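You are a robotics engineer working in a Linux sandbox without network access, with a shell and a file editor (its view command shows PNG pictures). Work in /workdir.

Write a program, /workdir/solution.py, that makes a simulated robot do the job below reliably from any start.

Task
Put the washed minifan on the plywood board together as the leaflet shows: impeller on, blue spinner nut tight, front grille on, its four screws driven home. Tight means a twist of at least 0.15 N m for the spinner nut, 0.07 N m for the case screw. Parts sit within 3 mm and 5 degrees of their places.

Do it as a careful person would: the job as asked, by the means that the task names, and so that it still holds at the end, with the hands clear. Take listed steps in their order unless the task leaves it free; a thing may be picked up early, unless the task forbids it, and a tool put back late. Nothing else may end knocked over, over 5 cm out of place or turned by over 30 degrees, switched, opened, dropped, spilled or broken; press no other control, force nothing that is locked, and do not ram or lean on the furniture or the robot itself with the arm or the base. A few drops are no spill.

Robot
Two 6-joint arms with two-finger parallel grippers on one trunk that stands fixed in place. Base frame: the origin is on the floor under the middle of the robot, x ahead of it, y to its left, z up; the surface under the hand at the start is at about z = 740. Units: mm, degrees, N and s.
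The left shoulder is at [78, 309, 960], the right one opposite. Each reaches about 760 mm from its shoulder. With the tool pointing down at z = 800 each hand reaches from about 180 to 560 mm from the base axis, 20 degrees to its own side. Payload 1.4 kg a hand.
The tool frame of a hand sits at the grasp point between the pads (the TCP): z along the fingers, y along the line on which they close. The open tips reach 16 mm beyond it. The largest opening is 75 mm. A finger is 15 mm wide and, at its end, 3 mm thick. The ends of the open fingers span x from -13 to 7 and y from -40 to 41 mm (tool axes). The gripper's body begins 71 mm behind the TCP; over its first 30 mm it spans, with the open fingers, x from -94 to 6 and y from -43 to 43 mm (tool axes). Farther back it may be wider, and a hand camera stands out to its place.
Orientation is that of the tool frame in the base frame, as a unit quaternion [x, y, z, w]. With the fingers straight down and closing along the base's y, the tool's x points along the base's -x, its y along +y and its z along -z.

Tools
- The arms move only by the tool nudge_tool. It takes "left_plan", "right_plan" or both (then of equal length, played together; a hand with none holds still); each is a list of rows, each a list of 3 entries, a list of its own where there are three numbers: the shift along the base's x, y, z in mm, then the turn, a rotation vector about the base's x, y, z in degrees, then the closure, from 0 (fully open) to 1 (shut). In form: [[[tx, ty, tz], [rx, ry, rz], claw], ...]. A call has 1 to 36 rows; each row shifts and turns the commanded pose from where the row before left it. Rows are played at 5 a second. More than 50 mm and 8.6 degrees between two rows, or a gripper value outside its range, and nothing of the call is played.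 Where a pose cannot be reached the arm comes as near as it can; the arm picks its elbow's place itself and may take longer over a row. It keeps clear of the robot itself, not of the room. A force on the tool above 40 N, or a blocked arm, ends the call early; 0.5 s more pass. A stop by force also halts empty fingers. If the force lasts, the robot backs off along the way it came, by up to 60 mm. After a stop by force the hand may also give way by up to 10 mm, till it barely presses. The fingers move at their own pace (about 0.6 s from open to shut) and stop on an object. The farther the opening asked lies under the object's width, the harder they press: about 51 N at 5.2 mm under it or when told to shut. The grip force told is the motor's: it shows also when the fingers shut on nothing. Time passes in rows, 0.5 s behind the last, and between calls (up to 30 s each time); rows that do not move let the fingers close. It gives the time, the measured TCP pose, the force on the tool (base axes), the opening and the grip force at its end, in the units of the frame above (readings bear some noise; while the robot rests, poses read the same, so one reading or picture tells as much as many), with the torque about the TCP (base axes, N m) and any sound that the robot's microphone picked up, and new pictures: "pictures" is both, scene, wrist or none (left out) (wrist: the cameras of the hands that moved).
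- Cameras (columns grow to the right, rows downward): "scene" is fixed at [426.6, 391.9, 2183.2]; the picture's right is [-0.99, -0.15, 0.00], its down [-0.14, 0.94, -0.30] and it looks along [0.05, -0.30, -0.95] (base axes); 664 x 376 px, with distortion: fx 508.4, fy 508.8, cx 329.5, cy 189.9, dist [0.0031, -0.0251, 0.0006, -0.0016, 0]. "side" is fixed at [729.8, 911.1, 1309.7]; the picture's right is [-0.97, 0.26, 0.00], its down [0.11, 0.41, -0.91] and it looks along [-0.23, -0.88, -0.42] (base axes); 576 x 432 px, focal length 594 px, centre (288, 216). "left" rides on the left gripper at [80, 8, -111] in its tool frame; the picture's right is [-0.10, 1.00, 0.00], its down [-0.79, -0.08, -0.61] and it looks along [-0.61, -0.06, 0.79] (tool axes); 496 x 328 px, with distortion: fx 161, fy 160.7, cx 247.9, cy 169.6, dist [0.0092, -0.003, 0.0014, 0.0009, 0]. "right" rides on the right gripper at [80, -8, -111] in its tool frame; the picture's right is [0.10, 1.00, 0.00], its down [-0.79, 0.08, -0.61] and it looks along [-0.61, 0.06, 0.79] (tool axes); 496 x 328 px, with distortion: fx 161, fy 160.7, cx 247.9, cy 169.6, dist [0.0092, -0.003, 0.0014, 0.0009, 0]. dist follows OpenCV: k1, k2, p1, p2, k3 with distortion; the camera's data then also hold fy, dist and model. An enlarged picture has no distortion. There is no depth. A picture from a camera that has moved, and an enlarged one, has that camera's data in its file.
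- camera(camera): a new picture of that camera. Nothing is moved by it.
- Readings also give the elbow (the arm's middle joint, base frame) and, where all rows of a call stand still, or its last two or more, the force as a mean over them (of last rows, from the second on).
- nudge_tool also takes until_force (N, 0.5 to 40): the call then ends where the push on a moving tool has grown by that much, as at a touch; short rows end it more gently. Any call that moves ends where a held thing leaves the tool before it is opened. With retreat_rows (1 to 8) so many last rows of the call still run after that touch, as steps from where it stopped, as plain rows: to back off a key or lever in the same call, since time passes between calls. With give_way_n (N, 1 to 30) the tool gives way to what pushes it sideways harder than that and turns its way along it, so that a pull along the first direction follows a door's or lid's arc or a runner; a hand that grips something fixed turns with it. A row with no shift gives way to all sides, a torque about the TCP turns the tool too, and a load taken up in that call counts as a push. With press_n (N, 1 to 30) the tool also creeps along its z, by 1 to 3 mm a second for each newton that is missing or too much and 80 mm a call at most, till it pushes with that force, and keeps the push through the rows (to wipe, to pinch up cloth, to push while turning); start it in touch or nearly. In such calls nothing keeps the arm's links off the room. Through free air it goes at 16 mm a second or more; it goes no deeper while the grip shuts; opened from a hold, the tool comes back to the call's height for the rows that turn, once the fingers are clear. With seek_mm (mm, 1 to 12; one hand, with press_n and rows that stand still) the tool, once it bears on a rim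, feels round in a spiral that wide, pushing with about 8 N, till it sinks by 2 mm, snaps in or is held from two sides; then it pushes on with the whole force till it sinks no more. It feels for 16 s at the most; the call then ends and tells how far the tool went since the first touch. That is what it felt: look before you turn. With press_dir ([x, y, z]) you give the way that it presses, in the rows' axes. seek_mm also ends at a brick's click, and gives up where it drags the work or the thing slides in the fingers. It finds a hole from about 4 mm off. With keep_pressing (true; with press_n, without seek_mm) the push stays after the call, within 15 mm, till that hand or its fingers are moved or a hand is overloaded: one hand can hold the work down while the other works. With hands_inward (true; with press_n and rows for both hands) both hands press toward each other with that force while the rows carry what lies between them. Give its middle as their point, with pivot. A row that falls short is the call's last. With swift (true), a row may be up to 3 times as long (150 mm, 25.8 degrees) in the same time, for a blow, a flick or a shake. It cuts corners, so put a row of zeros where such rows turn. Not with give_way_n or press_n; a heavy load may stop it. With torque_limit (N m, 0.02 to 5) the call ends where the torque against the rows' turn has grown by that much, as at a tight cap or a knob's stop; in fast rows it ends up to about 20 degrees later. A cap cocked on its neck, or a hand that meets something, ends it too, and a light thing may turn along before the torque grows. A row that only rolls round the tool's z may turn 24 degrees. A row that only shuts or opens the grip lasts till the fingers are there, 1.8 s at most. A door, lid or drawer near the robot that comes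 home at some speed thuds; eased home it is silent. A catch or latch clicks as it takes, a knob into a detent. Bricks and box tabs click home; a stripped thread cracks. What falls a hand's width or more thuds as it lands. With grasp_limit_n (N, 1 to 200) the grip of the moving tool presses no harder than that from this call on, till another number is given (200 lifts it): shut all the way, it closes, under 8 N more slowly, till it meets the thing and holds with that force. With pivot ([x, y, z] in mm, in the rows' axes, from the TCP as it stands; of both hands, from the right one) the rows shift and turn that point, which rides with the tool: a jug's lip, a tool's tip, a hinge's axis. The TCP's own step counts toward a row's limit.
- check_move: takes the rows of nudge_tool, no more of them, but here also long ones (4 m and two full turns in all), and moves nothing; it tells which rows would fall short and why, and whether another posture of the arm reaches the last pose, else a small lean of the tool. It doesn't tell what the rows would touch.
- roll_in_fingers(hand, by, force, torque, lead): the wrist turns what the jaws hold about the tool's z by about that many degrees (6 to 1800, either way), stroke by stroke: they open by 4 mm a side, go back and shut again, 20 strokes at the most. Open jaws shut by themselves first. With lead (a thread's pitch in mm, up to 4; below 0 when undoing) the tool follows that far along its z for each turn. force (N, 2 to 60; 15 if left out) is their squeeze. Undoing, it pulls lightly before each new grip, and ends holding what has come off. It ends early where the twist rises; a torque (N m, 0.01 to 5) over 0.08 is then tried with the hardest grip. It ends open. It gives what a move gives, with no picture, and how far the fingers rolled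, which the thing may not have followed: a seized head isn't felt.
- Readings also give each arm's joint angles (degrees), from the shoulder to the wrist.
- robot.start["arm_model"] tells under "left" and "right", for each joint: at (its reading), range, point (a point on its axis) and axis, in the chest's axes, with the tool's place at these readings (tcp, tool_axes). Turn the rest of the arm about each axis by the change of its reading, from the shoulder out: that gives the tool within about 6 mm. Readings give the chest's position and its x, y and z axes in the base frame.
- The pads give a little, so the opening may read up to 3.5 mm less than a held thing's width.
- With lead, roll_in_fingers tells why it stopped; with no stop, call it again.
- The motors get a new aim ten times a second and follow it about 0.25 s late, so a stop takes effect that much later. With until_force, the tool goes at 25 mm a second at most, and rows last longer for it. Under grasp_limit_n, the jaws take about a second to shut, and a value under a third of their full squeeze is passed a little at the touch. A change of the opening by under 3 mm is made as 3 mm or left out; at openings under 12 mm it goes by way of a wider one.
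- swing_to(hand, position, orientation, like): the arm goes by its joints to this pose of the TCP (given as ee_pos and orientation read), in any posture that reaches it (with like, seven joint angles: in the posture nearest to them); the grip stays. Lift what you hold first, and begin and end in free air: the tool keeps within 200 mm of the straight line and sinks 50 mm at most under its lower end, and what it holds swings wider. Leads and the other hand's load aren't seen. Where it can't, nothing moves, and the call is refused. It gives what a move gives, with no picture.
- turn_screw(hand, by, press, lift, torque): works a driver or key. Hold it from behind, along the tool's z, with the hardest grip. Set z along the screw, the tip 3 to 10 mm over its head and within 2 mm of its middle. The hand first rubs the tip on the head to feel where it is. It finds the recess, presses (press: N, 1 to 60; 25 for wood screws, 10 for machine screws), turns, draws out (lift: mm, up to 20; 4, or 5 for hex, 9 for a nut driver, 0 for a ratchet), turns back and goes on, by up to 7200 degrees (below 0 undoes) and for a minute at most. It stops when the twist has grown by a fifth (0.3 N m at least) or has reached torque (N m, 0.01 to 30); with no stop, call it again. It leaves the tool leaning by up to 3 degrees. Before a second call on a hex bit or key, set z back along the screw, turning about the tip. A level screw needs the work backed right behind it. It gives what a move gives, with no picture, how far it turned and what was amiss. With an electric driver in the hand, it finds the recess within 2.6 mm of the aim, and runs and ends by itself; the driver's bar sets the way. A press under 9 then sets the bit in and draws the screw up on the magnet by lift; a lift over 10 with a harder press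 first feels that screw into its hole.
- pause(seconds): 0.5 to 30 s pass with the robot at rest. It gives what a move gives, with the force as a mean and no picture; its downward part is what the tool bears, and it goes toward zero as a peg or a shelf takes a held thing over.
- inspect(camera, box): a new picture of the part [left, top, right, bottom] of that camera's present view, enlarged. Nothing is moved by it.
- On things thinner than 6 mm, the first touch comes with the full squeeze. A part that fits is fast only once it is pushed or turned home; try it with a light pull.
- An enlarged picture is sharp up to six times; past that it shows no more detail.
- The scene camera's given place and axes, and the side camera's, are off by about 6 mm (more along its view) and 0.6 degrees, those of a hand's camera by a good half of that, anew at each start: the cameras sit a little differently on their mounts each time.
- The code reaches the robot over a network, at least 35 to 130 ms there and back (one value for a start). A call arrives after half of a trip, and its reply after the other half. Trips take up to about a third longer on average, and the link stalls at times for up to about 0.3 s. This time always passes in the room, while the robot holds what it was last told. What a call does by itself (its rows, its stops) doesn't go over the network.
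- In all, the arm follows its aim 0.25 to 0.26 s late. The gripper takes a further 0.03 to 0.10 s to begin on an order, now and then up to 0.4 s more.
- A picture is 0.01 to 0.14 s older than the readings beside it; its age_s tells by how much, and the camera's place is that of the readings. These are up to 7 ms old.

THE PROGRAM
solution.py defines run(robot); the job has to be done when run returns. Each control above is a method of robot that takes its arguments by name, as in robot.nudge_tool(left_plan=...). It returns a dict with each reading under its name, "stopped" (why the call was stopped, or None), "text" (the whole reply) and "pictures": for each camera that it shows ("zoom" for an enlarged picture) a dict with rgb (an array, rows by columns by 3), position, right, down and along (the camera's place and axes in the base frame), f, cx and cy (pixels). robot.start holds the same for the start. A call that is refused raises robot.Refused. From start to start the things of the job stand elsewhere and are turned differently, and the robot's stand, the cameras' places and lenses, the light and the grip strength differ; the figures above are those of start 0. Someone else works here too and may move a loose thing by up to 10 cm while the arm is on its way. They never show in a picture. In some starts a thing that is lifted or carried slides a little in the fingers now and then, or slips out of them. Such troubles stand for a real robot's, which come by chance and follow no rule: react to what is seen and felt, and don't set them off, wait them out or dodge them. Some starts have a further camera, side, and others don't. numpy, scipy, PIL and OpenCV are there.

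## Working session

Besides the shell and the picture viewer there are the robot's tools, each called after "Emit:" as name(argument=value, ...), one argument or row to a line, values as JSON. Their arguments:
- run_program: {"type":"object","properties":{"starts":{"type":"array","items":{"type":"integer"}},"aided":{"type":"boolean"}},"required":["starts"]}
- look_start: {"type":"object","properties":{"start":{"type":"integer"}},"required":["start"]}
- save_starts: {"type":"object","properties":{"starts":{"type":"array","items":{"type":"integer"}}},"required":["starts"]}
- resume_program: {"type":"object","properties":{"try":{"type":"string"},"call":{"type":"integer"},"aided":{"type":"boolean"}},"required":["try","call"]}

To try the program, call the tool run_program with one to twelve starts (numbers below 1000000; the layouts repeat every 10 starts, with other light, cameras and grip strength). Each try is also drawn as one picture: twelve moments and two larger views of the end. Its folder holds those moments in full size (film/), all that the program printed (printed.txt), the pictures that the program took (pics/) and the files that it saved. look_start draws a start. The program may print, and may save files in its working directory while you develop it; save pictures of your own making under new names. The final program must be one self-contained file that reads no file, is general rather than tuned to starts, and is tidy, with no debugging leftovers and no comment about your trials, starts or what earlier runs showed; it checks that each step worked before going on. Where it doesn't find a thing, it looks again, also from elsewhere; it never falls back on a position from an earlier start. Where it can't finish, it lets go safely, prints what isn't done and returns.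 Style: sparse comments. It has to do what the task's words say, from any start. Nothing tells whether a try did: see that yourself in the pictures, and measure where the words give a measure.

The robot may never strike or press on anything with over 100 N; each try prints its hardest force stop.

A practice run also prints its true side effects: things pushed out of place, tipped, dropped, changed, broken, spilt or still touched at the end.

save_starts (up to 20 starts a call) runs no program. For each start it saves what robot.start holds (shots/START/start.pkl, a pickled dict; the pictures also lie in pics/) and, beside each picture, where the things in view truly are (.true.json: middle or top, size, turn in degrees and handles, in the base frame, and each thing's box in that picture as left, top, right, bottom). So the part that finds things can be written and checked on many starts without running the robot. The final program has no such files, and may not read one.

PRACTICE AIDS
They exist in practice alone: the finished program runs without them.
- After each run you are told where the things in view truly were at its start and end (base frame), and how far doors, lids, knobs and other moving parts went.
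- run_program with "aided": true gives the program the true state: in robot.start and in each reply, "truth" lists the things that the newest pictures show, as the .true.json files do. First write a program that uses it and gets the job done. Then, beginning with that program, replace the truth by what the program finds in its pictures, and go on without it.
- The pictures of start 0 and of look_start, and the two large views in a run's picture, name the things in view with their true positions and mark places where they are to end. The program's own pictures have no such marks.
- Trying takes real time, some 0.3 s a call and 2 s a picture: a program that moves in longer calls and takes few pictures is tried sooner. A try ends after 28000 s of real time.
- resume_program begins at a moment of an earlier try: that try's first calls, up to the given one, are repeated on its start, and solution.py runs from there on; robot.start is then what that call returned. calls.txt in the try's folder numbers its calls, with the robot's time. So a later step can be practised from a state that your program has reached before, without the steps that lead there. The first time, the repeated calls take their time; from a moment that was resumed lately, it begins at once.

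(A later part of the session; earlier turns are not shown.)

```bash
cd /workdir && wc src/*.py && cat src/a_geom.py src/b_vision.py src/c_parts.py
```

```text
   88   272  2007 src/a_geom.py
  263  1761 13593 src/b_vision.py
  170  1122  7473 src/c_parts.py
  263  1787 13241 src/d_arm.py
  172  1092  7780 src/e_board.py
  247  1679 12514 src/f_loose.py
  109   506  4103 src/g_fan.py
  175  1016  7925 src/h_screws.py
  165   860  7080 src/i_drive.py
   32   118  1178 src/j_run.py
 1684 10213 76894 total
import cv2
import numpy as np
from scipy.spatial.transform import Rotation

# Units: mm, degrees, N. A pose is a 4 x 4 matrix.
X, Y, Z = np.eye(3)


def norm(v):
    return float(np.linalg.norm(v))


def unit(v):
    return np.asarray(v, float) / np.linalg.norm(v, axis=-1, keepdims=True)


def rot(v):
    return cv2.Rodrigues(np.radians(np.asarray(v, float)))[0]


def rotvec(R):
    return np.degrees(Rotation.from_matrix(R[:3, :3]).as_rotvec())


def pose(p=(0, 0, 0), R=np.eye(3)):
    T = np.eye(4)
    T[:3, :3], T[:3, 3] = R, p
    return T


def shift(x=0, y=0, z=0):
    return pose((x, y, z))


def spin(angle):
    return pose(R=rot(Z * angle))


def inv(T):
    return np.linalg.inv(T)


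def at(T, points):
    return np.asarray(points, float) @ T[:3, :3].T + T[:3, 3]


def stepped(T, x):
    return T @ pose(x[:3], rot(x[3:]))


def offset(A, B):
    """The shift and turn, in the axes of A, that lead from A to B."""
    D = inv(A) @ B
    return np.r_[D[:3, 3], rotvec(D)]


def heading(v):
    return float(np.degrees(np.arctan2(v[1], v[0])))


def between(a, b):
    return float(np.degrees(np.arccos(np.clip(unit(a) @ unit(b), -1, 1))))


def wrap(angle, period=360):
    return (angle + period / 2) % period - period / 2


def slopes(function, n, step=0.01):
    """The Jacobian of a function of n numbers, at zero."""
    zero = function(np.zeros(n))
    return np.stack([(function(step * e) - zero) / step for e in np.eye(n)], -1)


def spread(*deviations):
    """A pose's covariance from deviations along and about its axes: two numbers, or six."""
    return np.diag(np.repeat(deviations, 6 // len(deviations)) ** 2.0)


def carried(doubt, T):
    """The covariance of G @ T, given that of G."""
    slope = slopes(lambda x: offset(T, stepped(np.eye(4), x) @ T), 6)
    return slope @ doubt @ slope.T


def leaning(yaw, lean):
    """Tool axes with level jaws, the fingers leaning from straight down toward yaw."""
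    return rot(Z * yaw) @ rot(-Y * lean) @ np.diag([-1.0, 1, -1])


# ---------------------------------------------------------------- pictures

TONES = {
    "light": lambda r, g, b: r + g + b + 40,
    "dark": lambda r, g, b: -(r + g + b + 40),
    "yellow": lambda r, g, b: np.maximum(np.minimum(r, g) - b, 0) + 15,
    "blue": lambda r, g, b: np.maximum(b - r + 20, 0) + 25,
    "orange": lambda r, g, b: np.maximum(r - 1.2 * g, 0) + 15,
    "white": lambda r, g, b: 100 * (b + 10) / (r + 10),
    "metal": lambda r, g, b: -(r + 40) ** 1.6 / (b + 40),
}


class Shot:
    """An undistorted picture with its camera's pose."""

    def __init__(self, picture, camera=None):
        self.rgb = np.asarray(picture["rgb"], np.float32)
        self.f, self.centre = picture["f"], np.array([picture["cx"], picture["cy"]])
        if camera is None:
            axes = np.column_stack([picture[k] for k in ("right", "down", "along")])
            camera = pose(picture["position"], Rotation.from_matrix(axes).as_matrix())
        self.camera = camera
        self.free = np.ones(self.rgb.shape[:2], np.uint8)
        self.cache = {}

    def local(self, points):
        return (points - self.camera[:3, 3]) @ self.camera[:3, :3]

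    def pixel(self, points):
        q = self.local(points)
        return self.centre + self.f * q[..., :2] / np.maximum(q[..., 2:], 1)

    def ray(self, pixel):
        d = (np.asarray(pixel, float) - self.centre) / self.f
        return np.concatenate([d, np.ones_like(d[..., :1])], -1) @ self.camera[:3, :3].T

    def on_plane(self, pixel, frame, z):
        """Where the pixel's ray meets the height z of frame, in that frame."""
        eye, d = at(inv(frame), self.camera[:3, 3]), self.ray(pixel) @ frame[:3, :3]
        return eye + d * (z - eye[2]) / d[..., 2:]

    def hide(self, points):
        hull = cv2.convexHull(np.clip(self.pixel(points), -3000, 3000).astype(np.int32))
        cv2.fillConvexPoly(self.free, hull, 0)

    def hide_gripper(self, T, gap):
        for hull in gripper_hulls(gap):
            self.hide(at(T, hull))

    def sees(self, pixel):
        u, v = np.round(pixel[..., 0]).astype(int), np.round(pixel[..., 1]).astype(int)
        h, w = self.free.shape
        return (u > 2) & (u < w - 3) & (v > 2) & (v < h - 3) & (self.free[v.clip(0, h - 1), u.clip(0, w - 1)] > 0)

    def tone(self, name, blur=0.7):
        """A grey picture in which one kind of surface stands out."""
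        if (name, blur) not in self.cache:
            self.cache[name, blur] = cv2.GaussianBlur(TONES[name](*np.moveaxis(self.rgb, 2, 0)), (0, 0), blur)
        return self.cache[name, blur]


class Ground:
    """A shot redrawn from straight above, at one height of a frame, 2 mm to a cell."""

    def __init__(self, shot, frame, z, half_x, half_y):
        x, y = np.meshgrid(np.arange(-half_x, half_x, 2.0), np.arange(-half_y, half_y, 2.0))
        self.points = np.dstack([x, y, np.full_like(x, z)])
        pixel = shot.pixel(at(frame, self.points))
        self.seen = shot.sees(pixel)
        self.r, self.g, self.b = np.moveaxis(sample(shot.rgb, pixel), 2, 0) + 1

    def yellow(self):
        return self.seen & (self.b < 0.45 * self.g) & (self.g > 0.72 * self.r) & (self.g > 50)

    def pale(self):
        """Less coloured than the wood round it."""
        tint = self.b / self.r
        wood = self.seen & (tint > 0.35) & (abs(self.points[..., :2]) < BOARD_SIZE / 2).all(2)
        return self.seen & (tint > 1.17 * np.percentile(tint[wood if wood.any() else self.seen], 45))

    def white(self):
        return self.pale() & (self.b < 1.25 * self.r) & (self.b > 0.8 * np.median(self.b[self.seen]))

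    def black(self):
        return self.pale() & (self.r < 0.6 * np.median(self.r[self.seen]))

    def blue(self):
        return self.seen & (self.b > 1.6 * self.r) & (self.b > 1.1 * self.g)

    def blobs(self, mask, area, bridge):
        """The middle and the heading of each patch of about this area, the likeliest first."""
        mask = cv2.morphologyEx(mask.astype(np.uint8), cv2.MORPH_OPEN, np.ones((2, 2), np.uint8))
        mask = cv2.morphologyEx(mask, cv2.MORPH_CLOSE, np.ones((bridge // 2 | 1,) * 2, np.uint8))
        _, labels, stats, _ = cv2.connectedComponentsWithStats(mask)
        misfit = abs(np.log(4 * stats[:, 4] / area))
        for k in (k for k in np.argsort(misfit) if k and misfit[k] < 1.2):
            points = self.points[labels == k]
            yield points.mean(0), heading(np.linalg.eigh(np.cov(points[:, :2].T))[1][:, 1])

    def peaks(self, mask, radius, count):
        """The places round which the mask is densest, each with the share of the disc that it fills."""
        disc = cv2.getStructuringElement(cv2.MORPH_ELLIPSE, (int(radius) | 1,) * 2).astype(np.float32)
        share = cv2.filter2D(mask.astype(np.float32), -1, disc / disc.sum(), borderType=cv2.BORDER_CONSTANT)
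        for _ in range(count):
            best = np.unravel_index(share.argmax(), share.shape)
            yield self.points[best], float(share[best])
            share[np.linalg.norm(self.points - self.points[best], axis=2) < 1.4 * radius] = 0


def sample(image, pixel):
    pixel = np.asarray(pixel, np.float32)
    flat = pixel.reshape(-1, pixel.shape[-2], 2)
    out = cv2.remap(image, flat[..., 0], flat[..., 1], cv2.INTER_LINEAR, borderMode=cv2.BORDER_REPLICATE)
    return out.reshape(pixel.shape[:-1] + image.shape[2:])


class Outline:
    """Points on a thing's edges. At each, its tone falls toward the direction out."""

    def __init__(self, eye):
        self.eye, self.parts = eye, []

    def add(self, points, along, out, tone, signed=True, weight=1.0, keep=None):
        shown = slice(None) if keep is None else keep(points)
        points, along, out = (np.broadcast_to(a, points.shape)[shown] for a in (points, along, out))
        n = len(points)
        self.parts.append((points, along, out, np.full(n, tone, "U8"), np.full(n, signed), np.full(n, weight)))

    def ring(self, centre, radius, n, tone, side=0, hole=False, slope=0.0, **how):
        """side: 1 for the half that faces the eye, -1 for the other half."""
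        a = (np.arange(n) + 0.5) * 2 * np.pi / n
        out = np.c_[np.cos(a), np.sin(a), 0 * a]
        points = np.asarray(centre, float) + radius * out
        shown = side * np.einsum("ij,ij->i", self.eye - points, out + slope * Z) >= 0
        self.add(points[shown], np.cross(Z, out[shown]), out[shown] * (-1 if hole else 1), tone, **how)

    def line(self, a, b, n, out, tone, **how):
        self.add(np.linspace(a, b, n), unit(np.subtract(b, a)), np.asarray(out, float), tone, **how)

    def flanks(self, centre, radius, z0, z1, n, tone, upper=None, **how):
        """The two side lines of an upright cylinder, or of a cone with another upper radius."""
        centre = np.array([centre[0], centre[1], 0.0])
        toward = (self.eye - centre) * (1, 1, 0)
        if norm(toward) > 1.2 * radius:
            for sign in (1, -1):
                out = rot(Z * sign * np.degrees(np.arccos(radius / norm(toward)))) @ unit(toward)
                self.line(centre + radius * out + z0 * Z, centre + (upper or radius) * out + z1 * Z, n, out, tone, **how)

    def band(self, z, radius, n, tone, out, **how):
        """The line between two colours round an upright cylinder, as far as it faces the eye."""
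        a = np.radians(heading(self.eye) + np.linspace(-55, 55, n // 2))
        radial = np.c_[np.cos(a), np.sin(a), 0 * a]
        self.add(radius * radial + z * Z, np.cross(Z, radial), out, tone, **how)


def in_sight(eye, points, centre, radius, z0, z1, inner=0.0):
    """Whether the lines from the eye to the points pass clear of an upright cylinder or tube."""
    heights = np.linspace(z0, z1, 6)[:, None]
    t = (heights - points[:, 2]) / (eye[2] - points[:, 2])
    r = np.linalg.norm(points[:, :2] + t[..., None] * (eye - points)[:, :2] - centre[:2], axis=2)
    return ~((t > 1e-4) & (r < radius) & (r >= inner)).any(0)


class Edges:
    """An outline as one shot shows it with the thing at a given pose."""

    def __init__(self, shot, model, T, margin=0):
        outline = Outline(at(inv(T), shot.camera[:3, 3]))
        model(outline)
        points, along, out, tone, signed, weight = (np.concatenate(a) for a in zip(*outline.parts))
        pixel = shot.pixel(at(T, points))
        tangent = shot.pixel(at(T, points + 0.1 * along)) - pixel + 1e-9
        normal = unit(tangent[:, ::-1] * (1, -1))
        normal *= np.sign(((shot.pixel(at(T, points + 0.1 * out)) - pixel) * normal).sum(1) + 1e-12)[:, None]
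        size = np.array(shot.free.shape[::-1])
        shown = (abs(pixel - size / 2) < size / 2 + margin).all(1) if margin else shot.sees(pixel)
        self.points, self.pixel, self.normal = points[shown], pixel[shown], normal[shown]
        self.tone, self.signed, self.weight = tone[shown], signed[shown], weight[shown]

    def fall(self, shot, pixel, span, blur):
        """How much the tone falls across each edge at pixel[edge, candidate]: as it is, and as a share of it."""
        inside, outside = np.ones((2,) + pixel.shape[:2], np.float32)
        for name in set(self.tone):
            k = self.tone == name
            image, step = shot.tone(name, blur), self.normal[k, None] * span
            inside[k], outside[k] = sample(image, pixel[k] - step), sample(image, pixel[k] + step)
        fall = np.where(self.signed[:, None], inside - outside, abs(inside - outside)) * shot.sees(pixel)
        return fall, 2 * fall / abs(inside + outside)

    def nearest(self, shot, reach):
        """The offset of the best edge along each normal, whether there is one, and its contrast."""
        s = np.arange(-reach - 1, reach + 1.01, 0.5)
        g, contrast = self.fall(shot, self.pixel[:, None] + self.normal[:, None] * s[:, None], 1.0, 0.7)
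        peak = (g[:, 1:-1] >= g[:, :-2]) & (g[:, 1:-1] > g[:, 2:]) & (contrast[:, 1:-1] > 0.03)
        merit = peak * np.tanh(contrast[:, 1:-1] / 0.25) * np.exp(-(s[1:-1] / reach) ** 2)
        k, i = merit.argmax(1) + 1, np.arange(len(g))
        a, b, c = g[i, k - 1], g[i, k], g[i, k + 1]
        return s[k] + 0.25 * (a - c) / np.minimum(a - 2 * b + c, -1e-6), merit.max(1) > 0, contrast[i, k]


class Fit:
    """The pose of an outline in a shot, from a guess and its covariance. score is the share of edges found."""

    def __init__(self, shot, model, guess, doubt, tries=4):
        self.shot, self.model, self.guess, self.doubt = shot, model, guess, doubt
        self.pose, self.score, self.merit, self.count = guess, 0.0, -np.inf, 0
        self.information = np.zeros((6, 6))
        for start in self.starts(tries):
            self.refine(start)

    def starts(self, tries):
        """Draws poses from the covariance and slides each over the picture."""
        shot, found = self.shot, []
        first = Edges(shot, self.model, self.guess, 40)
        if len(first.points) < 8:
            return []
        middle = first.points.mean(0)
        slope = slopes(lambda x: shot.pixel(at(stepped(self.guess, x), middle)), 6)
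        scatter = slope @ self.doubt @ slope.T + 0.5 * np.eye(2)
        gain = self.doubt @ slope.T @ np.linalg.inv(scatter)
        reach = 3 * np.sqrt(scatter.diagonal().max())
        blur = float(np.clip(np.ceil(reach / 20), 1, 3))
        line = np.arange(-min(reach // blur, 45), min(reach // blur, 45) + 1) * blur
        grid = np.stack(np.meshgrid(line, line), -1).reshape(-1, 2)
        far = (grid @ np.linalg.inv(scatter) * grid).sum(1)
        grid, far = grid[far < 10], far[far < 10]
        draws = np.random.default_rng(0).multivariate_normal(np.zeros(6), self.doubt, tries)
        draws[0] = 0
        for x in draws - draws @ slope.T @ gain.T:
            edges = Edges(shot, self.model, stepped(self.guess, x), 40)
            if len(edges.points) < 8:
                continue
            contrast = edges.fall(shot, edges.pixel[:, None] + grid, blur, blur)[1]
            merit = edges.weight @ np.tanh(contrast / 0.25) * np.exp(-far / 40)
            for _ in range(2):
                best = merit.argmax()
                found.append((merit[best], stepped(self.guess, x + gain @ grid[best])))
                merit[np.linalg.norm(grid - grid[best], axis=1) < 3 * blur] = -1e9
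        return [self.guess] + [T for _, T in sorted(found, key=lambda item: -item[0])[:2 + tries // 3]]

    def refine(self, T):
        shot, prior = self.shot, np.linalg.inv(self.doubt)
        for reach in (7, 6, 4.5, 3.5, 2.5, 2, 1.5):
            edges = Edges(shot, self.model, T)
            if len(edges.points) < 8:
                return
            away, found, contrast = edges.nearest(shot, reach)
            slope = slopes(lambda x: (shot.pixel(at(stepped(T, x), edges.points)) * edges.normal).sum(1), 6)
            x, noise = np.zeros(6), max(reach / 4, 0.5)
            before, link = offset(self.guess, T), slopes(lambda x: offset(self.guess, stepped(T, x)), 6)
            for _ in range(4):
                w = found * edges.weight / (1 + ((away - slope @ x) / noise) ** 2) / noise ** 2 / 3
                information = slope.T @ (w[:, None] * slope)
                x = np.linalg.solve(information + link.T @ prior @ link, slope.T @ (w * away) - link.T @ prior @ before)
            T = stepped(T, x)
        close = found * np.exp(-((away - slope @ x) / 1.2) ** 2) * edges.weight
        merit = close @ np.tanh(abs(contrast) / 0.15) - 0.5 * before @ prior @ before
        if merit > self.merit:
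            self.pose, self.merit, self.information = T, merit, information
            self.score, self.count = close.sum() / edges.weight.sum(), len(close)


# ---------------------------------------------------------------- the parts
# Each part's frame has z up and its origin on the axis.

HOLES = 76.1 * np.array([[-1, 1, 0], [1, 1, 0], [1, -1, 0], [-1, -1, 0]])
HOLDERS = np.array([[174, -126, -70], [220, -126, -70], [174, -76, -70], [220, -76, -70.0]])
TABLE, BOARD, RIM_HEIGHT = 740.0, 14.0, 87.0
BOARD_SIZE = np.array([740, 330])
SCREW, STANDING = 18.5, 11.6


def posts(o):
    """The board's posts and the bosses in them, in the cage's frame."""
    clear = lambda p: in_sight(o.eye, p, 0 * Z, 100, -60, 12)
    for hole in HOLES:
        o.flanks(hole, 16, -30, -80, 8, "dark", keep=clear)
        o.ring(hole - 85 * Z, 16, 16, "dark", side=1, keep=clear, weight=0.5)


def cage(o):
    """Origin at the height of the rim's top."""
    off_bosses = lambda p: np.linalg.norm(p[:, None, :2] - HOLES[:, :2], axis=2).min(1) > 18
    outside = lambda p: (np.hypot(p[:, 0], p[:, 1]) > 99) & in_sight(o.eye, p, 0 * Z, 93, -60, 0)
    o.ring((0, 0, 0), 80, 90, "yellow", side=1, hole=True)
    o.ring((0, 0, 0), 80, 90, "light", side=-1, hole=True)
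    o.ring((0, 0, 0), 92, 100, "yellow", side=-1, keep=off_bosses)
    o.ring((0, 0, 0), 92, 100, "light", side=1, keep=off_bosses)
    o.ring((0, 0, -8), 91, 60, "yellow", side=1, keep=off_bosses, weight=0.5)
    o.ring((0, 0, -8), 80, 50, "yellow", side=-1, hole=True, weight=0.5)
    for hole in HOLES:
        o.ring(hole - 0.6 * Z, 2.2, 8, "light", hole=True)
        o.ring(hole - 1.5 * Z, 12, 20, "yellow", side=-1, keep=outside)
        o.ring(hole - 1.5 * Z, 12, 20, "light", side=1, keep=outside, weight=0.5)
        o.flanks(hole, 12, -4, -14, 3, "yellow", keep=outside)
    posts(o)


def holders(o):
    """The pegs in which the screws stand, in the cage's frame."""
    for top in HOLDERS:
        o.flanks(top, 9, top[2] - 2, top[2] - 14, 6, "dark")
        o.ring(top - 17 * Z, 9, 20, "dark", side=1)
        o.ring(top, 9, 20, "dark", side=-1, keep=lambda p: in_sight(o.eye, p, top, 5.5, top[2] + 5, top[2] + 12))


def grille(o):
    """Origin where the cage has its own once the grille is on."""
    clear = lambda p: in_sight(o.eye, p, 0 * Z, 98, 3, 14) & (np.hypot(p[:, 0], p[:, 1]) > 101)
    past_knob = lambda p: in_sight(o.eye, p, 0 * Z, 23, 16, 33)
    o.ring((0, 0, 15), 79.8, 90, "yellow", hole=True, keep=past_knob)
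    o.ring((0, 0, 15), 94, 90, "yellow", keep=past_knob, signed=False, weight=0.5)
    o.ring((0, 0, 10), 99, 90, "yellow", side=1, slope=1, keep=past_knob, signed=False, weight=0.5)
    o.ring((0, 0, 32.3), 17, 24, "yellow", hole=True)
    o.ring((0, 0, 32.3), 4.7, 10, "blue")
    for hole in HOLES:
        o.ring(hole + 5 * Z, 2.9, 10, "light", hole=True, side=-1, keep=clear)
        o.ring(hole + 3 * Z, 26, 36, "yellow", side=-1, keep=clear, weight=2)
        o.ring(hole - 2 * Z, 26, 36, "yellow", side=1, keep=clear, weight=2)


def ear(o):
    """One of the grille's ears, with the origin moved under its hole and x pointing outward."""
    axis = -norm(HOLES[0]) * X
    clear = lambda p: in_sight(o.eye, p, axis, 97, 3, 15) & (np.linalg.norm((p - axis)[:, :2], axis=1) > 101)
    o.ring(5 * Z, 2.9, 24, "light", hole=True, side=-1, keep=clear, weight=2)
    o.ring(6 * Z, 3.9, 24, "light", hole=True, side=1, keep=clear)
    o.ring(6 * Z, 23, 72, "yellow", side=-1, slope=1, keep=clear, signed=False)
    o.ring(3 * Z, 26, 72, "yellow", side=1, slope=1, keep=clear, signed=False)
    o.ring(-2 * Z, 26, 72, "yellow", side=1, keep=clear, signed=False)
    o.ring(axis + 15 * Z, 79.8, 200, "yellow", hole=True, weight=0.5)


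def impeller(o):
    """Origin under the hub."""
    o.ring((0, 0, 30), 4.3, 24, "light", hole=True, weight=2)
    o.ring((0, 0, 28.5), 16.2, 40, "light", side=1, signed=False)
    o.ring((0, 0, 28.5), 16.2, 40, "light", side=-1, signed=False, weight=0.5)
    o.flanks(0 * Z, 16.2, 17, 27, 8, "light", signed=False, weight=0.5)


def nut(o):
    """Origin under the nut."""
    o.ring((0, 0, 19), 12, 36, "blue", side=-1, slope=-2)
    o.ring((0, 0, 19), 12, 36, "light", side=1, signed=False, weight=0.3)
    o.flanks(0 * Z, 13.8, 3, 13, 10, "blue")
    o.ring((0, 0, 2.2), 13.8, 36, "blue", side=1)


def head(o):
    """A screw has its origin in its tip."""
    o.ring(SCREW * Z, 2.85, 24, "light", hole=True)
    o.ring(SCREW * Z, 3.65, 24, "light", side=1)
    o.ring((SCREW - 1) * Z, 4.4, 24, "white", side=-1, weight=0.5)


def head_on_ear(o):
    head(o)
    o.ring((SCREW - 1) * Z, 4.45, 32, "white")


def shank(o, tone, end):
    past_head = lambda p: in_sight(o.eye, p, 0 * Z, 4.8, SCREW - 5, SCREW)
    o.flanks(0 * Z, 2.5, 1.5, SCREW - 7, 14, tone, keep=past_head)
    o.band(*end, tone, -Z, keep=past_head)


def screw_over_ear(o):
    shank(o, "white", (1, 2.5, 24))
    o.ring(SCREW * Z, 2.85, 24, "light", hole=True, weight=0.5)


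def screw(o):
    shank(o, "metal", (0, 1.9, 16))
    if unit(o.eye)[2] > 0.6:
        o.ring(SCREW * Z, 2.85, 24, "light", hole=True, weight=0.3)
        o.ring((SCREW - 1) * Z, 4.45, 32, "white")
    else:
        o.flanks(0 * Z, 4.45, SCREW - 4, SCREW - 1.2, 5, "metal")
        o.band(SCREW, np.copysign(3.6, SCREW - o.eye[2]), 14, "metal", Z)


def screw_in_holder(o):
    top = SCREW - STANDING
    head(o)
    o.flanks(0 * Z, 2.5, top + 1, top + 4, 4, "white")
    o.flanks(0 * Z, 9, top - 2.4, top - 14.4, 10, "dark")
    o.ring((top - 17) * Z, 9, 24, "dark", side=1)
    o.ring(top * Z, 9, 24, "dark", side=-1, keep=lambda p: in_sight(o.eye, p, 0 * Z, 5.5, SCREW - 6, SCREW + 1))


def driver_tip(o):
    """Origin in the tip, z toward the handle."""
    off_handle = lambda p: in_sight(o.eye, p, 0 * Z, 14, 103, 190)
    o.flanks(0 * Z, 2.9, 4, 13, 8, "dark", upper=3)
    o.band(14, 3, 8, "dark", Z)
    o.flanks(0 * Z, 3, 16, 98, 20, "light", signed=False, weight=0.5, keep=off_handle)
    o.flanks(0 * Z, 13.2, 106, 123, 8, "orange")
    o.band(126.2, 13, 24, "orange", Z)


def screwdriver(o):
    driver_tip(o)
    o.flanks(0 * Z, 13.8, 129, 148, 8, "dark", upper=16.6)
    o.flanks(0 * Z, 16.9, 152, 186, 8, "dark")
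    o.flanks(0 * Z, 16.6, 191, 196, 4, "orange", upper=15.6)
    o.band(189.5, 16, 24, "orange", -Z)


# A finger's edges as the hand's camera sees them: x, distance from the pad's plane, z (tool axes).
FINGER_BACK = np.array([[6, 3.15, 13], [6, 6, -3], [6, 7.4, -11], [6, 11.7, -22], [6, 18.75, -38]])
FINGER_FACE = np.array([[-4.6, -0.1, 15], [-18.2, 0.2, 2], [-26.7, 0.7, -8], [-38, 1.5, -20], [-53.8, 3, -34]])


def open_fingers(o):
    for sign in (1, -1):
        place = lambda p: (np.asarray(p) + (0, 37.5, 0)) * (1, sign, 1)
        for edge, out in ((FINGER_BACK, sign * Y), (FINGER_FACE, -sign * Y)):
            for a, b in zip(edge, edge[1:]):
                o.line(place(a + 0.1 * (b - a)), place(b + 0.1 * (a - b)), 8, out, "dark")
        o.line(place((3, -0.1, 15)), place((-3.7, -0.1, 15)), 6, -sign * Y, "dark")
        o.line(place((6, 1.1, 15.5)), place((6, 1.9, 15.5)), 4, Z, "dark")


def gripper_hulls(gap):
    """Convex pieces that cover the gripper, in tool axes."""
    tip = [[8, -1, 17], [8, 4, 17], [-6, -1, 17], [8, 9, -11], [8, -1, -11], [-31, -0.5, -11]]
    root = [[8, 9, -11], [8, -1, -11], [-31, -0.5, -11], [8, 30, -58], [8, 30, -72], [8, -1, -72], [-80, 2, -58]]
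    body = [[x, y, z] for x in (-96, 14) for y in (-62, 62) for z in (-64, -110)]
    return [(np.array(piece) + (0, gap / 2, 0)) * (1, sign, 1) for piece in (tip, root) for sign in (1, -1)] + [np.array(body)]
```

```bash
cd /workdir && cat src/d_arm.py src/e_board.py
```

```text
# ---------------------------------------------------------------- the arms
# Joints: turn, shoulder, elbow, wrist pitch, wrist side, roll.

SHOULDER, UPPER_ARM, FOREARM, WRIST, ELBOW_KINK = 20.0, 264.0, 252.2, 74.0, 13.76
WRIST_TO_TCP = np.array([44, 0, 166.3])
LOWEST = np.array([-148, -88, 2, -88, -88, -118])
HIGHEST = np.array([148, 118, 175, 88, 88, 118])
STIFFNESS = np.array([300, 450, 270, 12.5, 12, 12]) * 1000 / np.degrees(1) ** 2
MID_REACH = np.array([0, 25, 110, 45, 0, 0])
OPEN, FINGER_CORNER = 75.0, np.array([6, 0, 15.5])
# The hand but for its fingertips, from the camera round to the gripper's body: x, half width, z.
HAND_PROFILE = np.array([[101, 22, -119], [88, 22, -105], [40, 12, -120], [6, 50, -70], [6, 30, -38], [6, 19, -11],
                         [-29, 14, -11], [-75, 35, -55], [-80, 50, -58], [-105, 50, -58]])
HAND_HULL = np.vstack([np.linspace(HAND_PROFILE[:-1], HAND_PROFILE[1:], 3).reshape(-1, 3) * (1, y, 1) for y in np.linspace(-1, 1, 5)])


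class Failed(Exception):
    pass


def forward(base, q):
    turn = rot(Z * q[0])
    upper, fore, wrist = (turn @ rot(Y * a) for a in (q[1], q[1] + q[2] - ELBOW_KINK, q[1] + q[2] + q[3]))
    R = wrist @ rot(-X * q[4]) @ rot(Z * q[5])
    links = SHOULDER * turn[:, 0] + UPPER_ARM * upper[:, 2] + FOREARM * fore[:, 2] + WRIST * wrist[:, 2]
    return pose(base + links + R @ WRIST_TO_TCP, R)


def inverse(base, T):
    w = at(T, -WRIST_TO_TCP) - base
    turn = heading(w)
    w, R = w @ rot(Z * turn), rot(-Z * turn) @ T[:3, :3]
    pitch = heading((R[2, 2], R[0, 2])) % 360
    side = np.degrees(np.arcsin(R[1, 2]))
    r, _, h = w - WRIST * rot(Y * pitch)[:, 2] - SHOULDER * X
    bend = np.arccos(np.clip((r * r + h * h - UPPER_ARM ** 2 - FOREARM ** 2) / (2 * UPPER_ARM * FOREARM), -1, 1))
    shoulder = heading((h, r)) - heading((UPPER_ARM + FOREARM * np.cos(bend), FOREARM * np.sin(bend)))
    elbow = np.degrees(bend) + ELBOW_KINK
    roll = heading(rot(X * side) @ rot(-Y * pitch) @ R[:, 0])
    return np.array([turn, shoulder, elbow, pitch - shoulder - elbow, side, roll])


def joint_errors(q, bias):
    """How far the joints are from their readings q.

    bias holds six fixed offsets, which turn the tool but hardly shift it in mid reach, and the shift
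    that is left there. Near full stretch the joints cannot make up for the offsets' whole shift.
    """
    q = np.r_[q[:2], max(q[2], ELBOW_KINK + 2), q[3:]]
    way = bias[6:] + (forward(0, MID_REACH) - forward(0, MID_REACH + bias[:6]))[:3, 3]
    made_up = 1000 * (inverse(0, pose(way / 1000) @ forward(0, q)) - q)
    return bias[:6] + made_up * 8 / max(abs(made_up).max(), 8)


class Hand:
    """An arm with its gripper and camera.

    The joints' readings are off by some degrees. Each sight of the fan refines these errors and the
    board's pose (the cage's frame, x toward the screwdriver), and all poses here are corrected by them.
    """

    def __init__(self, robot, side):
        self.robot, self.side = robot, side
        start = robot.start
        self.base = np.add(start["chest position"], start["arm_model"][side]["point"][0] * (X + Y))
        self.bias, self.board, self.claw = np.zeros(9), shift(z=TABLE + BOARD + RIM_HEIGHT), 0.0
        self.doubt = np.diag(np.array([1, 1, 1, 4, 3, 4, 4, 4, 7, 300, 300, 1, 0.2, 0.2, 90]) ** 2)
        self.fan, self.load, self.homes = cage, None, {}
        self.take(start)
        self.aim = self.reading
        self.wide = Shot(start["pictures"][side])
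        self.mount = inv(self.reading) @ self.wide.camera

    def take(self, reply):
        self.reply = reply
        R = Rotation.from_quat(reply[self.side + "_orientation"]).as_matrix()
        self.reading = pose(reply[self.side + "_ee_pos"], R)
        self.joints = inverse(self.base, self.reading)
        self.gap = reply[self.side + "_finger_gap"]
        self.force, self.moment = np.array(reply[self.side + "_ft_force"]), np.array(reply[self.side + "_moment"])
        self.twist = self.moment[2]

    @property
    def pose(self):
        return self.true_pose(self.joints, self.bias)

    def true_pose(self, q, bias):
        return forward(self.base, q + joint_errors(q, bias))

    def angles(self, T):
        """What the joints read when the hand truly has this pose."""
        q = true = inverse(self.base, T)
        for _ in range(5):
            q = true - joint_errors(q, self.bias)
        return q

    def room(self, T, bend=8):
        """The degrees that the nearest joint has left at this pose, if the elbow is to keep this bend."""
        q = self.angles(T)
        stretch = min(q[2], inverse(self.base, T)[2]) - ELBOW_KINK - bend
        return min((q - LOWEST).min(), (HIGHEST - q).min(), stretch)

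    def pushing(self, T, point, force):
        """The pose to aim at so that the soft joints, held at T, push with this force at a point of the hand."""
        q = self.angles(T)
        lever = slopes(lambda x: at(forward(self.base, q + x), point), 6)
        return self.true_pose(q + force @ lever / STIFFNESS, self.bias)

    def catch_up(self, share):
        """Takes a share of the joints' present lag into account in all later moves."""
        self.aim = stepped(self.aim, share * offset(self.aim, self.reading))

    def toward(self, point):
        return heading(np.asarray(point) - self.base)

    def rows(self, goals, pace):
        rows, last = [], self.aim
        for goal in goals:
            aim = forward(self.base, self.angles(goal))
            way, turn = aim[:3, 3] - last[:3, 3], rotvec(aim @ inv(last))
            n = int(max(np.ceil(norm(way) / pace[0]), np.ceil(norm(turn) / pace[1]), 1))
            rows, last = rows + n * [[(way / n).tolist(), (turn / n).tolist(), self.claw]], aim
        return rows, last

    def move(self, *goals, gap=None, pace=(30, 8), rest=0, **how):
        """Goes through the poses in straight lines. Returns why it was stopped, or None."""
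        self.claw = self.claw if gap is None else 1 - gap / OPEN
        rows, self.aim = self.rows(goals, pace)
        rows += rest * [[[0, 0, 0], [0, 0, 0], self.claw]]
        for first in range(0, len(rows), 36):
            self.take(self.robot.nudge_tool(**{self.side + "_plan": rows[first:first + 36]}, **how))
            stopped = self.reply["stopped"] or ("out of reach" if "out of reach" in self.reply["text"] else None)
            if stopped:
                self.aim = self.reading
                return stopped
        return None

    def settle(self, goal, point=0 * Z, within=0.6):
        """Brings a point of the hand to its place in free air, although the joints lag."""
        for _ in range(5):
            miss = (at(self.pose, point) - at(goal, point)) * (1, 1, 0.5)
            if max(norm(miss), norm(offset(self.pose, goal)[3:])) < within or self.force[2] > 8:
                break
            self.aim = self.reading
            self.move(goal, pace=(10, 4))

    def can(self, *goals):
        """Whether the arm can go through the poses without meeting its limits or the trunk."""
        if min(map(self.room, goals)) < 2:
            return False
        route = self.route(goals[0], 80)[:-1]
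        rows, _ = self.rows(route[::len(route) // 15 + 1] + list(goals), (500, 120))
        return "fall short" not in self.robot.check_move(**{self.side + "_plan": rows[:36]})["text"]

    def clear(self, T):
        """Whether the hand stays off the board and the fan, with its knob, rim and ears, at this pose."""
        p = at(inv(self.board) @ T, HAND_HULL)
        r, ear = np.hypot(p[:, 0], p[:, 1]), np.linalg.norm(abs(p[:, :2]) - HOLES[1, :2], axis=1)
        zones = [(r < 70) & (self.fan is cage), r < 35, r < 108, ear < 34]
        return (p[:, 2] > np.select(zones, [-30, 35, 19, 11], 5 - RIM_HEIGHT)).all()

    def shot(self, point=None, radius=0.0):
        """A picture of a ball round the point, or of the whole view, with the gripper masked."""
        self.wide.camera = self.pose @ self.mount
        size = np.array(self.wide.free.shape[::-1])
        middle, half = size / 2, size / 2
        if point is not None:
            depth = max(self.wide.local(point)[2], 30)
            half = size * np.clip(self.wide.f * radius * norm(self.wide.local(point)) / depth ** 2 / size[1], 1 / 12, 0.5)
            middle = np.clip(self.wide.pixel(point), half, size - half)
        box = [int(round(a)) for a in np.r_[middle - half, middle + half]]
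        shot = Shot(self.robot.inspect(camera=self.side, box=box)["pictures"]["zoom"], self.wide.camera)
        shot.hide_gripper(self.pose, self.gap)
        return shot

    def viewpoint(self, point, distance, lean=0, aside=0, askance=0):
        """A pose over the fan and off the trunk, near this lean, from which the camera sees the point clear of the fingers."""
        for more in sorted(range(-40, 61, 5), key=abs):
            R = leaning(self.toward(point) + aside, lean + more)
            T = pose(point - distance * R @ rot(-Y * 16)[:, 2], rot(Z * askance) @ R) @ pose(-self.mount[:3, 3])
            T = shift(max(190 - (T @ self.mount)[0, 3], 0), 0, max(self.board[2, 3] + 62 - T[2, 3], 0)) @ T
            if self.room(T, 22) > 2 and self.clear(T) and self.can(T):
                return T
        return None

    def raised(self, T, height):
        """T at least this high over the rim and with its load over all things, drawn in as far as the reach asks."""
        p = at(inv(self.board) @ T, np.vstack([HAND_HULL, self.load.hull]) if self.load else HAND_HULL)
        under = np.interp(np.hypot(p[:, 0], p[:, 1]), (140, 210), (42, -42)) - p[:, 2]
        T = shift(z=max(self.board[2, 3] + height - T[2, 3], under.max(), 0)) @ T
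        for _ in range(15):
            if inverse(self.base, T)[2] < ELBOW_KINK + 15:
                T = pose(10 * unit((self.base - T[:3, 3]) * (X + Y))) @ T
        return self.true_pose(np.clip(self.angles(T), LOWEST + 2, HIGHEST - 2), self.bias)

    def route(self, goal, height):
        a, b = (inverse(self.base, self.raised(T, height)) for T in (self.pose, goal))
        steps = np.linspace(a, b, int(abs(b - a).max() / (4 if self.load else 15)) + 2)
        return [self.raised(forward(self.base, q), height) for q in steps] + [goal]

    def travel(self, goal, height=80, gap=None):
        """Up, across and down to the goal, through free air. Ends early if the load falls."""
        for more in (0, 60, 120):
            self.aim = self.reading
            stopped = self.move(*self.route(goal, height + more), gap=gap, rest=1)
            if not stopped or "left the tool" in stopped:
                return stopped or self.settle(goal, within=5)
            self.move(shift(40, 0, 20) @ self.pose)
        raise Failed(f"the {self.side} arm was stopped on its way: {stopped}")

    def release(self, opening):
        """Takes the strain off the joints, opens the fingers and draws them off upward."""
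        self.load = None
        self.move(shift(z=-1) @ self.pose)
        self.move(gap=opening, rest=1)
        self.move(shift(z=15) @ self.pose, shift(z=45) @ self.pose, pace=(8, 4))

    def park(self, height=170):
        yaw = np.sign(self.base[1]) * 30
        self.travel(self.raised(pose((self.base + 300 * rot(Z * yaw)[:, 0]) * (X + Y), leaning(yaw, 10)), height))

    def seen_with(self, x, T):
        """Where T on the board would show if the offsets and the board's pose were off by x."""
        true = self.true_pose(self.joints, self.bias + x[:9])
        return self.pose @ inv(true) @ stepped(self.board, x[9:]) @ inv(self.board) @ T

    def doubt_of(self, T):
        slope = slopes(lambda x: offset(T, self.seen_with(x, T)), 15)
        return slope @ self.doubt @ slope.T + spread(1.5, 0.3)

    def learn(self, seen, information):
        """Takes in a sight of the board's frame."""
        noise = np.linalg.inv(information + 1e-4 * np.eye(6)) + spread(0.8, 0.15)
        misfit = lambda x: offset(seen, self.seen_with(x, self.board))
        x = np.zeros(15)
        for _ in range(4):
            slope = slopes(lambda dx: misfit(x + dx), 15)
            gain = self.doubt @ slope.T @ np.linalg.inv(slope @ self.doubt @ slope.T + noise)
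            x = gain @ (slope @ x - misfit(x))
        self.bias, self.board = self.bias + x[:9], stepped(self.board, x[9:])
        self.doubt = self.doubt - gain @ slope @ self.doubt + np.diag(6 * [0.03 ** 2] + 3 * [0.2 ** 2] + 6 * [0])
        self.doubt = (self.doubt + self.doubt.T) / 2

    def expect_board(self, board, shifted, turned):
        """Forgets where on the table the board lies, but for this guess."""
        self.board = board
        for k, deviation in ((9, shifted), (10, shifted), (14, turned)):
            self.doubt[k], self.doubt[:, k] = 0, 0
            self.doubt[k, k] = deviation ** 2

    def find_camera(self):
        """Corrects the camera's place on the hand by the open fingers, seen against a light ground."""
        fit = Fit(self.bare_shot(), open_fingers, self.pose, spread(3, 0.3), 8)
        if fit.score > 0.75:
            self.mount = inv(fit.pose) @ self.pose @ self.mount
        return fit.score > 0.75

    def bare_shot(self):
        shot = self.shot(at(self.pose, (0, 0, 0)), 38)
        shot.free[:] = 1
        return shot


# ---------------------------------------------------------------- the board
# The fan stands at the edge of the arms' reach, so the board is drawn nearer for the work and pushed back after it.

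DRIVER_LEAN, DRIVER_REACH, DRIVER_SWING = 70, 157.0, 50
PEG = HOLDERS[0]


def look_from(hand, point, *view):
    view = hand.viewpoint(point, *view)
    if view is not None:
        hand.travel(view, gap=OPEN)
    return view is not None


def sight(hand, tries=6, radius=140):
    """Looks at the fan on the board from where the hand is. Returns its pose as seen, or None."""
    shot = hand.shot(at(hand.board, -25 * Z), radius)
    if hand.load:
        shot.hide(at(hand.pose, hand.load.hull))
    fit = Fit(shot, hand.fan, hand.board, hand.doubt_of(hand.board), tries)
    if fit.score < 0.6 or fit.count < 100:
        return None
    hand.learn(fit.pose, fit.information)
    return fit.pose


def inspect_fan(hand, *views):
    """Sights the fan from the given distances, leans and sides, and from others where that fails."""
    wanted, seen = max(len(views), 1), None
    for view in (*views, (270, 10, 0), (270, 30, 25), (270, 30, -25), (350, 20, 0)):
        if wanted and look_from(hand, hand.board[:3, 3], *view):
            found = sight(hand, 24, 160)
            if found is None:
                hand.expect_board(hand.board, 40, 10)
            else:
                seen, wanted = found, wanted - 1
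    if seen is None:
        raise Failed("the fan is not to be seen")
    return seen


def search_cage(hand, shot):
    level = shift(z=hand.board[2, 3])
    middle = level @ pose(hand.base * (X + Y) + 550 * unit(hand.pose[:3, 2] * (X + Y)))
    ground, best = Ground(shot, middle, -30, 450, 450), None
    for point, share in ground.peaks(ground.yellow(), 90, 4):
        for yaw in (0, 30, 60) if share > 0.2 and (best is None or best.score < 0.72) else ():
            hand.expect_board(middle @ pose(point * (X + Y), rot(Z * yaw)), 25, 10)
            fit = Fit(shot, cage, hand.board, hand.doubt_of(hand.board), 15)
            if fit.count > 150 and (best is None or fit.score > best.score):
                best = fit
    return best if best and best.score > 0.6 else None


def find_board(hand):
    """Finds the cage, and by the grille beside it which way the board lies."""
    ahead = hand.toward((600, 0, 0))
    for aside, out in ((0, 430), (30, 400), (-30, 400), (0, 300), (60, 350)):
        yaw = ahead + aside
        place = (hand.base + out * rot(Z * yaw)[:, 0]) * (X + Y) + (hand.board[2, 3] + 230) * Z
        hand.travel(pose(place, leaning(yaw, 35)), 200, gap=OPEN)
        shot = hand.shot()
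        fit = search_cage(hand, shot)
        if fit is None:
            continue
        ground = Ground(shot, fit.pose, -70, 360, 360)
        ways = [a for a in (0, 90, 180, 270) if abs(wrap(heading(fit.pose[:3, 1]) + a)) < 85]
        shares = [ground.yellow()[np.linalg.norm((ground.points - rot(Z * a) @ (-255 * X))[..., :2], axis=2) < 90].mean()
                  for a in ways]
        if max(shares) > 0.25:
            seen = fit.pose @ spin(ways[np.argmax(shares)])
            hand.expect_board(pose(seen[:3, 3] * (X + Y) + hand.board[2, 3] * Z, rot(Z * heading(seen[:3, 0]))), 60, 10)
            hand.learn(seen, np.linalg.inv(spread(3, 1)))
            return
    raise Failed("the board with the cage was not found")


def calibrate(hand):
    for point in ((40, -130, -87), (200, -20, -87), (-150, -100, -87)):
        place = at(hand.board, point)
        R = leaning(hand.toward(place), 15)
        hand.travel(hand.raised(pose(place - R @ (hand.mount[:3, 3] + 400 * rot(-Y * 32)[:, 2]), R), 120), gap=OPEN)
        if hand.find_camera():
            return inspect_fan(hand, (270, 30, -30), (270, 30, 30), (380, 45, 0))
    raise Failed(f"the {hand.side} camera does not show the fingers clearly")


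def gripping(point, yaw, lean):
    """The pose with the fingers' lowest corners level with the point and their pads over it."""
    R = leaning(yaw, lean)
    return pose(point - min(6 - lean / 8, 4) * rot(Z * yaw)[:, 0] - R @ FINGER_CORNER, R)


def drawn(way):
    """How the board moves, in its own axes, when its peg is drawn this way."""
    turn = np.degrees(np.cross(PEG, way)[2] / (235 ** 2 + PEG[:2] @ PEG[:2]))
    return pose(PEG + way) @ spin(turn) @ pose(-PEG)


def working_room(left, right, way):
    """The degrees that the arms have to spare for the work once the board is drawn this way."""
    heads, knobs = (at(right.board @ drawn(way), points) for points in (HOLES + 30 * Z, [[-250, 0, -20], [0, 0, 60]]))
    return min(*(right.room(pose(p + DRIVER_REACH * Z, leaning(right.toward(p) + swing, DRIVER_LEAN)), 24)
                 for p in heads for swing in (-DRIVER_SWING, DRIVER_SWING)),
               *(right.room(gripping(p + 30 * Z, right.toward(p), 42)) for p in heads),
               *(left.room(pose(p, leaning(left.toward(p), 42))) for p in knobs))


def grip_peg(hand, run):
    """Takes the board by one of its pegs, so that the arm can move it along the run."""
    middle = at(hand.board, HOLDERS.mean(0))
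    find = lambda: Fit(hand.shot(middle, 70), holders, hand.board, hand.doubt_of(hand.board), 12)
    for aside in (0, 30, -30, 0):
        fit = find() if look_from(hand, middle, 230, 10, aside) else None
        if fit is None or fit.score < 0.6:
            continue
        start = at(fit.pose, PEG - 12 * Z)
        grips = (gripping(start, hand.toward(start + run / 2) + a, lean) for a in (0, 30, -30) for lean in (15, 0, 25, 35, 45, -15))
        grip = next((T for T in grips if hand.can(shift(z=40) @ T, T, pose(run + 15 * unit(run)) @ T, pose(run + 50 * Z) @ T)), None)
        if grip is None:
            break
        hand.travel(shift(z=40) @ grip, 0, gap=38)
        fit = find()
        grip = pose((fit.score > 0.5) * (at(fit.pose, PEG - 12 * Z) - start)) @ grip
        hand.move(shift(z=30) @ grip, grip, pace=(8, 4), rest=1)
        hand.settle(grip, within=1.5)
        hand.move(gap=0, rest=1, grasp_limit_n=200)
        if 13 < hand.gap < 21:
            return
        hand.release(38)
    raise Failed("the board could not be taken by its peg")


def slide_board(hand, way):
    """Slides the board this way, in its own axes, as hard as it takes, and looks where it has got to."""
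    run = hand.board[:3, :3] @ way * (X + Y)
    grip_peg(hand, run)
    before, force = hand.pose, 4 * unit(run)
    for _ in range(7):
        stopped = hand.move(hand.pushing(pose(run) @ before, 0 * Z, force), pace=(6, 3), rest=1)
        moved = (hand.pose[:3, 3] - before[:3, 3]) * (X + Y)
        force += (run - moved) / 6 + 1.5 * unit(run)
        if stopped or (run - moved) @ unit(run) < 5 or norm(force) > 30:
            break
    hand.release(38)
    hand.expect_board(hand.board @ drawn(moved @ hand.board[:3, :3] * (X + Y)), 12, 4)
    inspect_fan(hand)


def draw_board(left, right):
    """Finds the board and draws it just as near as the work needs."""
    left.park()
    find_board(right)
    calibrate(right)
    right.homes["board"] = right.board
    ways = sorted((np.array([x, -y, 0.0]) for x in range(0, 181, 10) for y in range(0, 101, 10)), key=norm)[1:]
    for longest in (220, 40):
        if working_room(left, right, 0 * Z) < -4:
            way = max((way for way in ways if norm(way) < longest), key=lambda way: min(working_room(left, right, way), 3))
            slide_board(right, way + 3 * unit(way))
    left.expect_board(right.board, 15, 3)


def return_board(hand):
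    for play in (12, 12, 16, 20):
        way = (at(inv(hand.board) @ hand.homes.get("board", hand.board), PEG) - PEG) * (X + Y)
        if norm(way) < play:
            return
        slide_board(hand, way)
    raise Failed("the board does not go back to its place")
```

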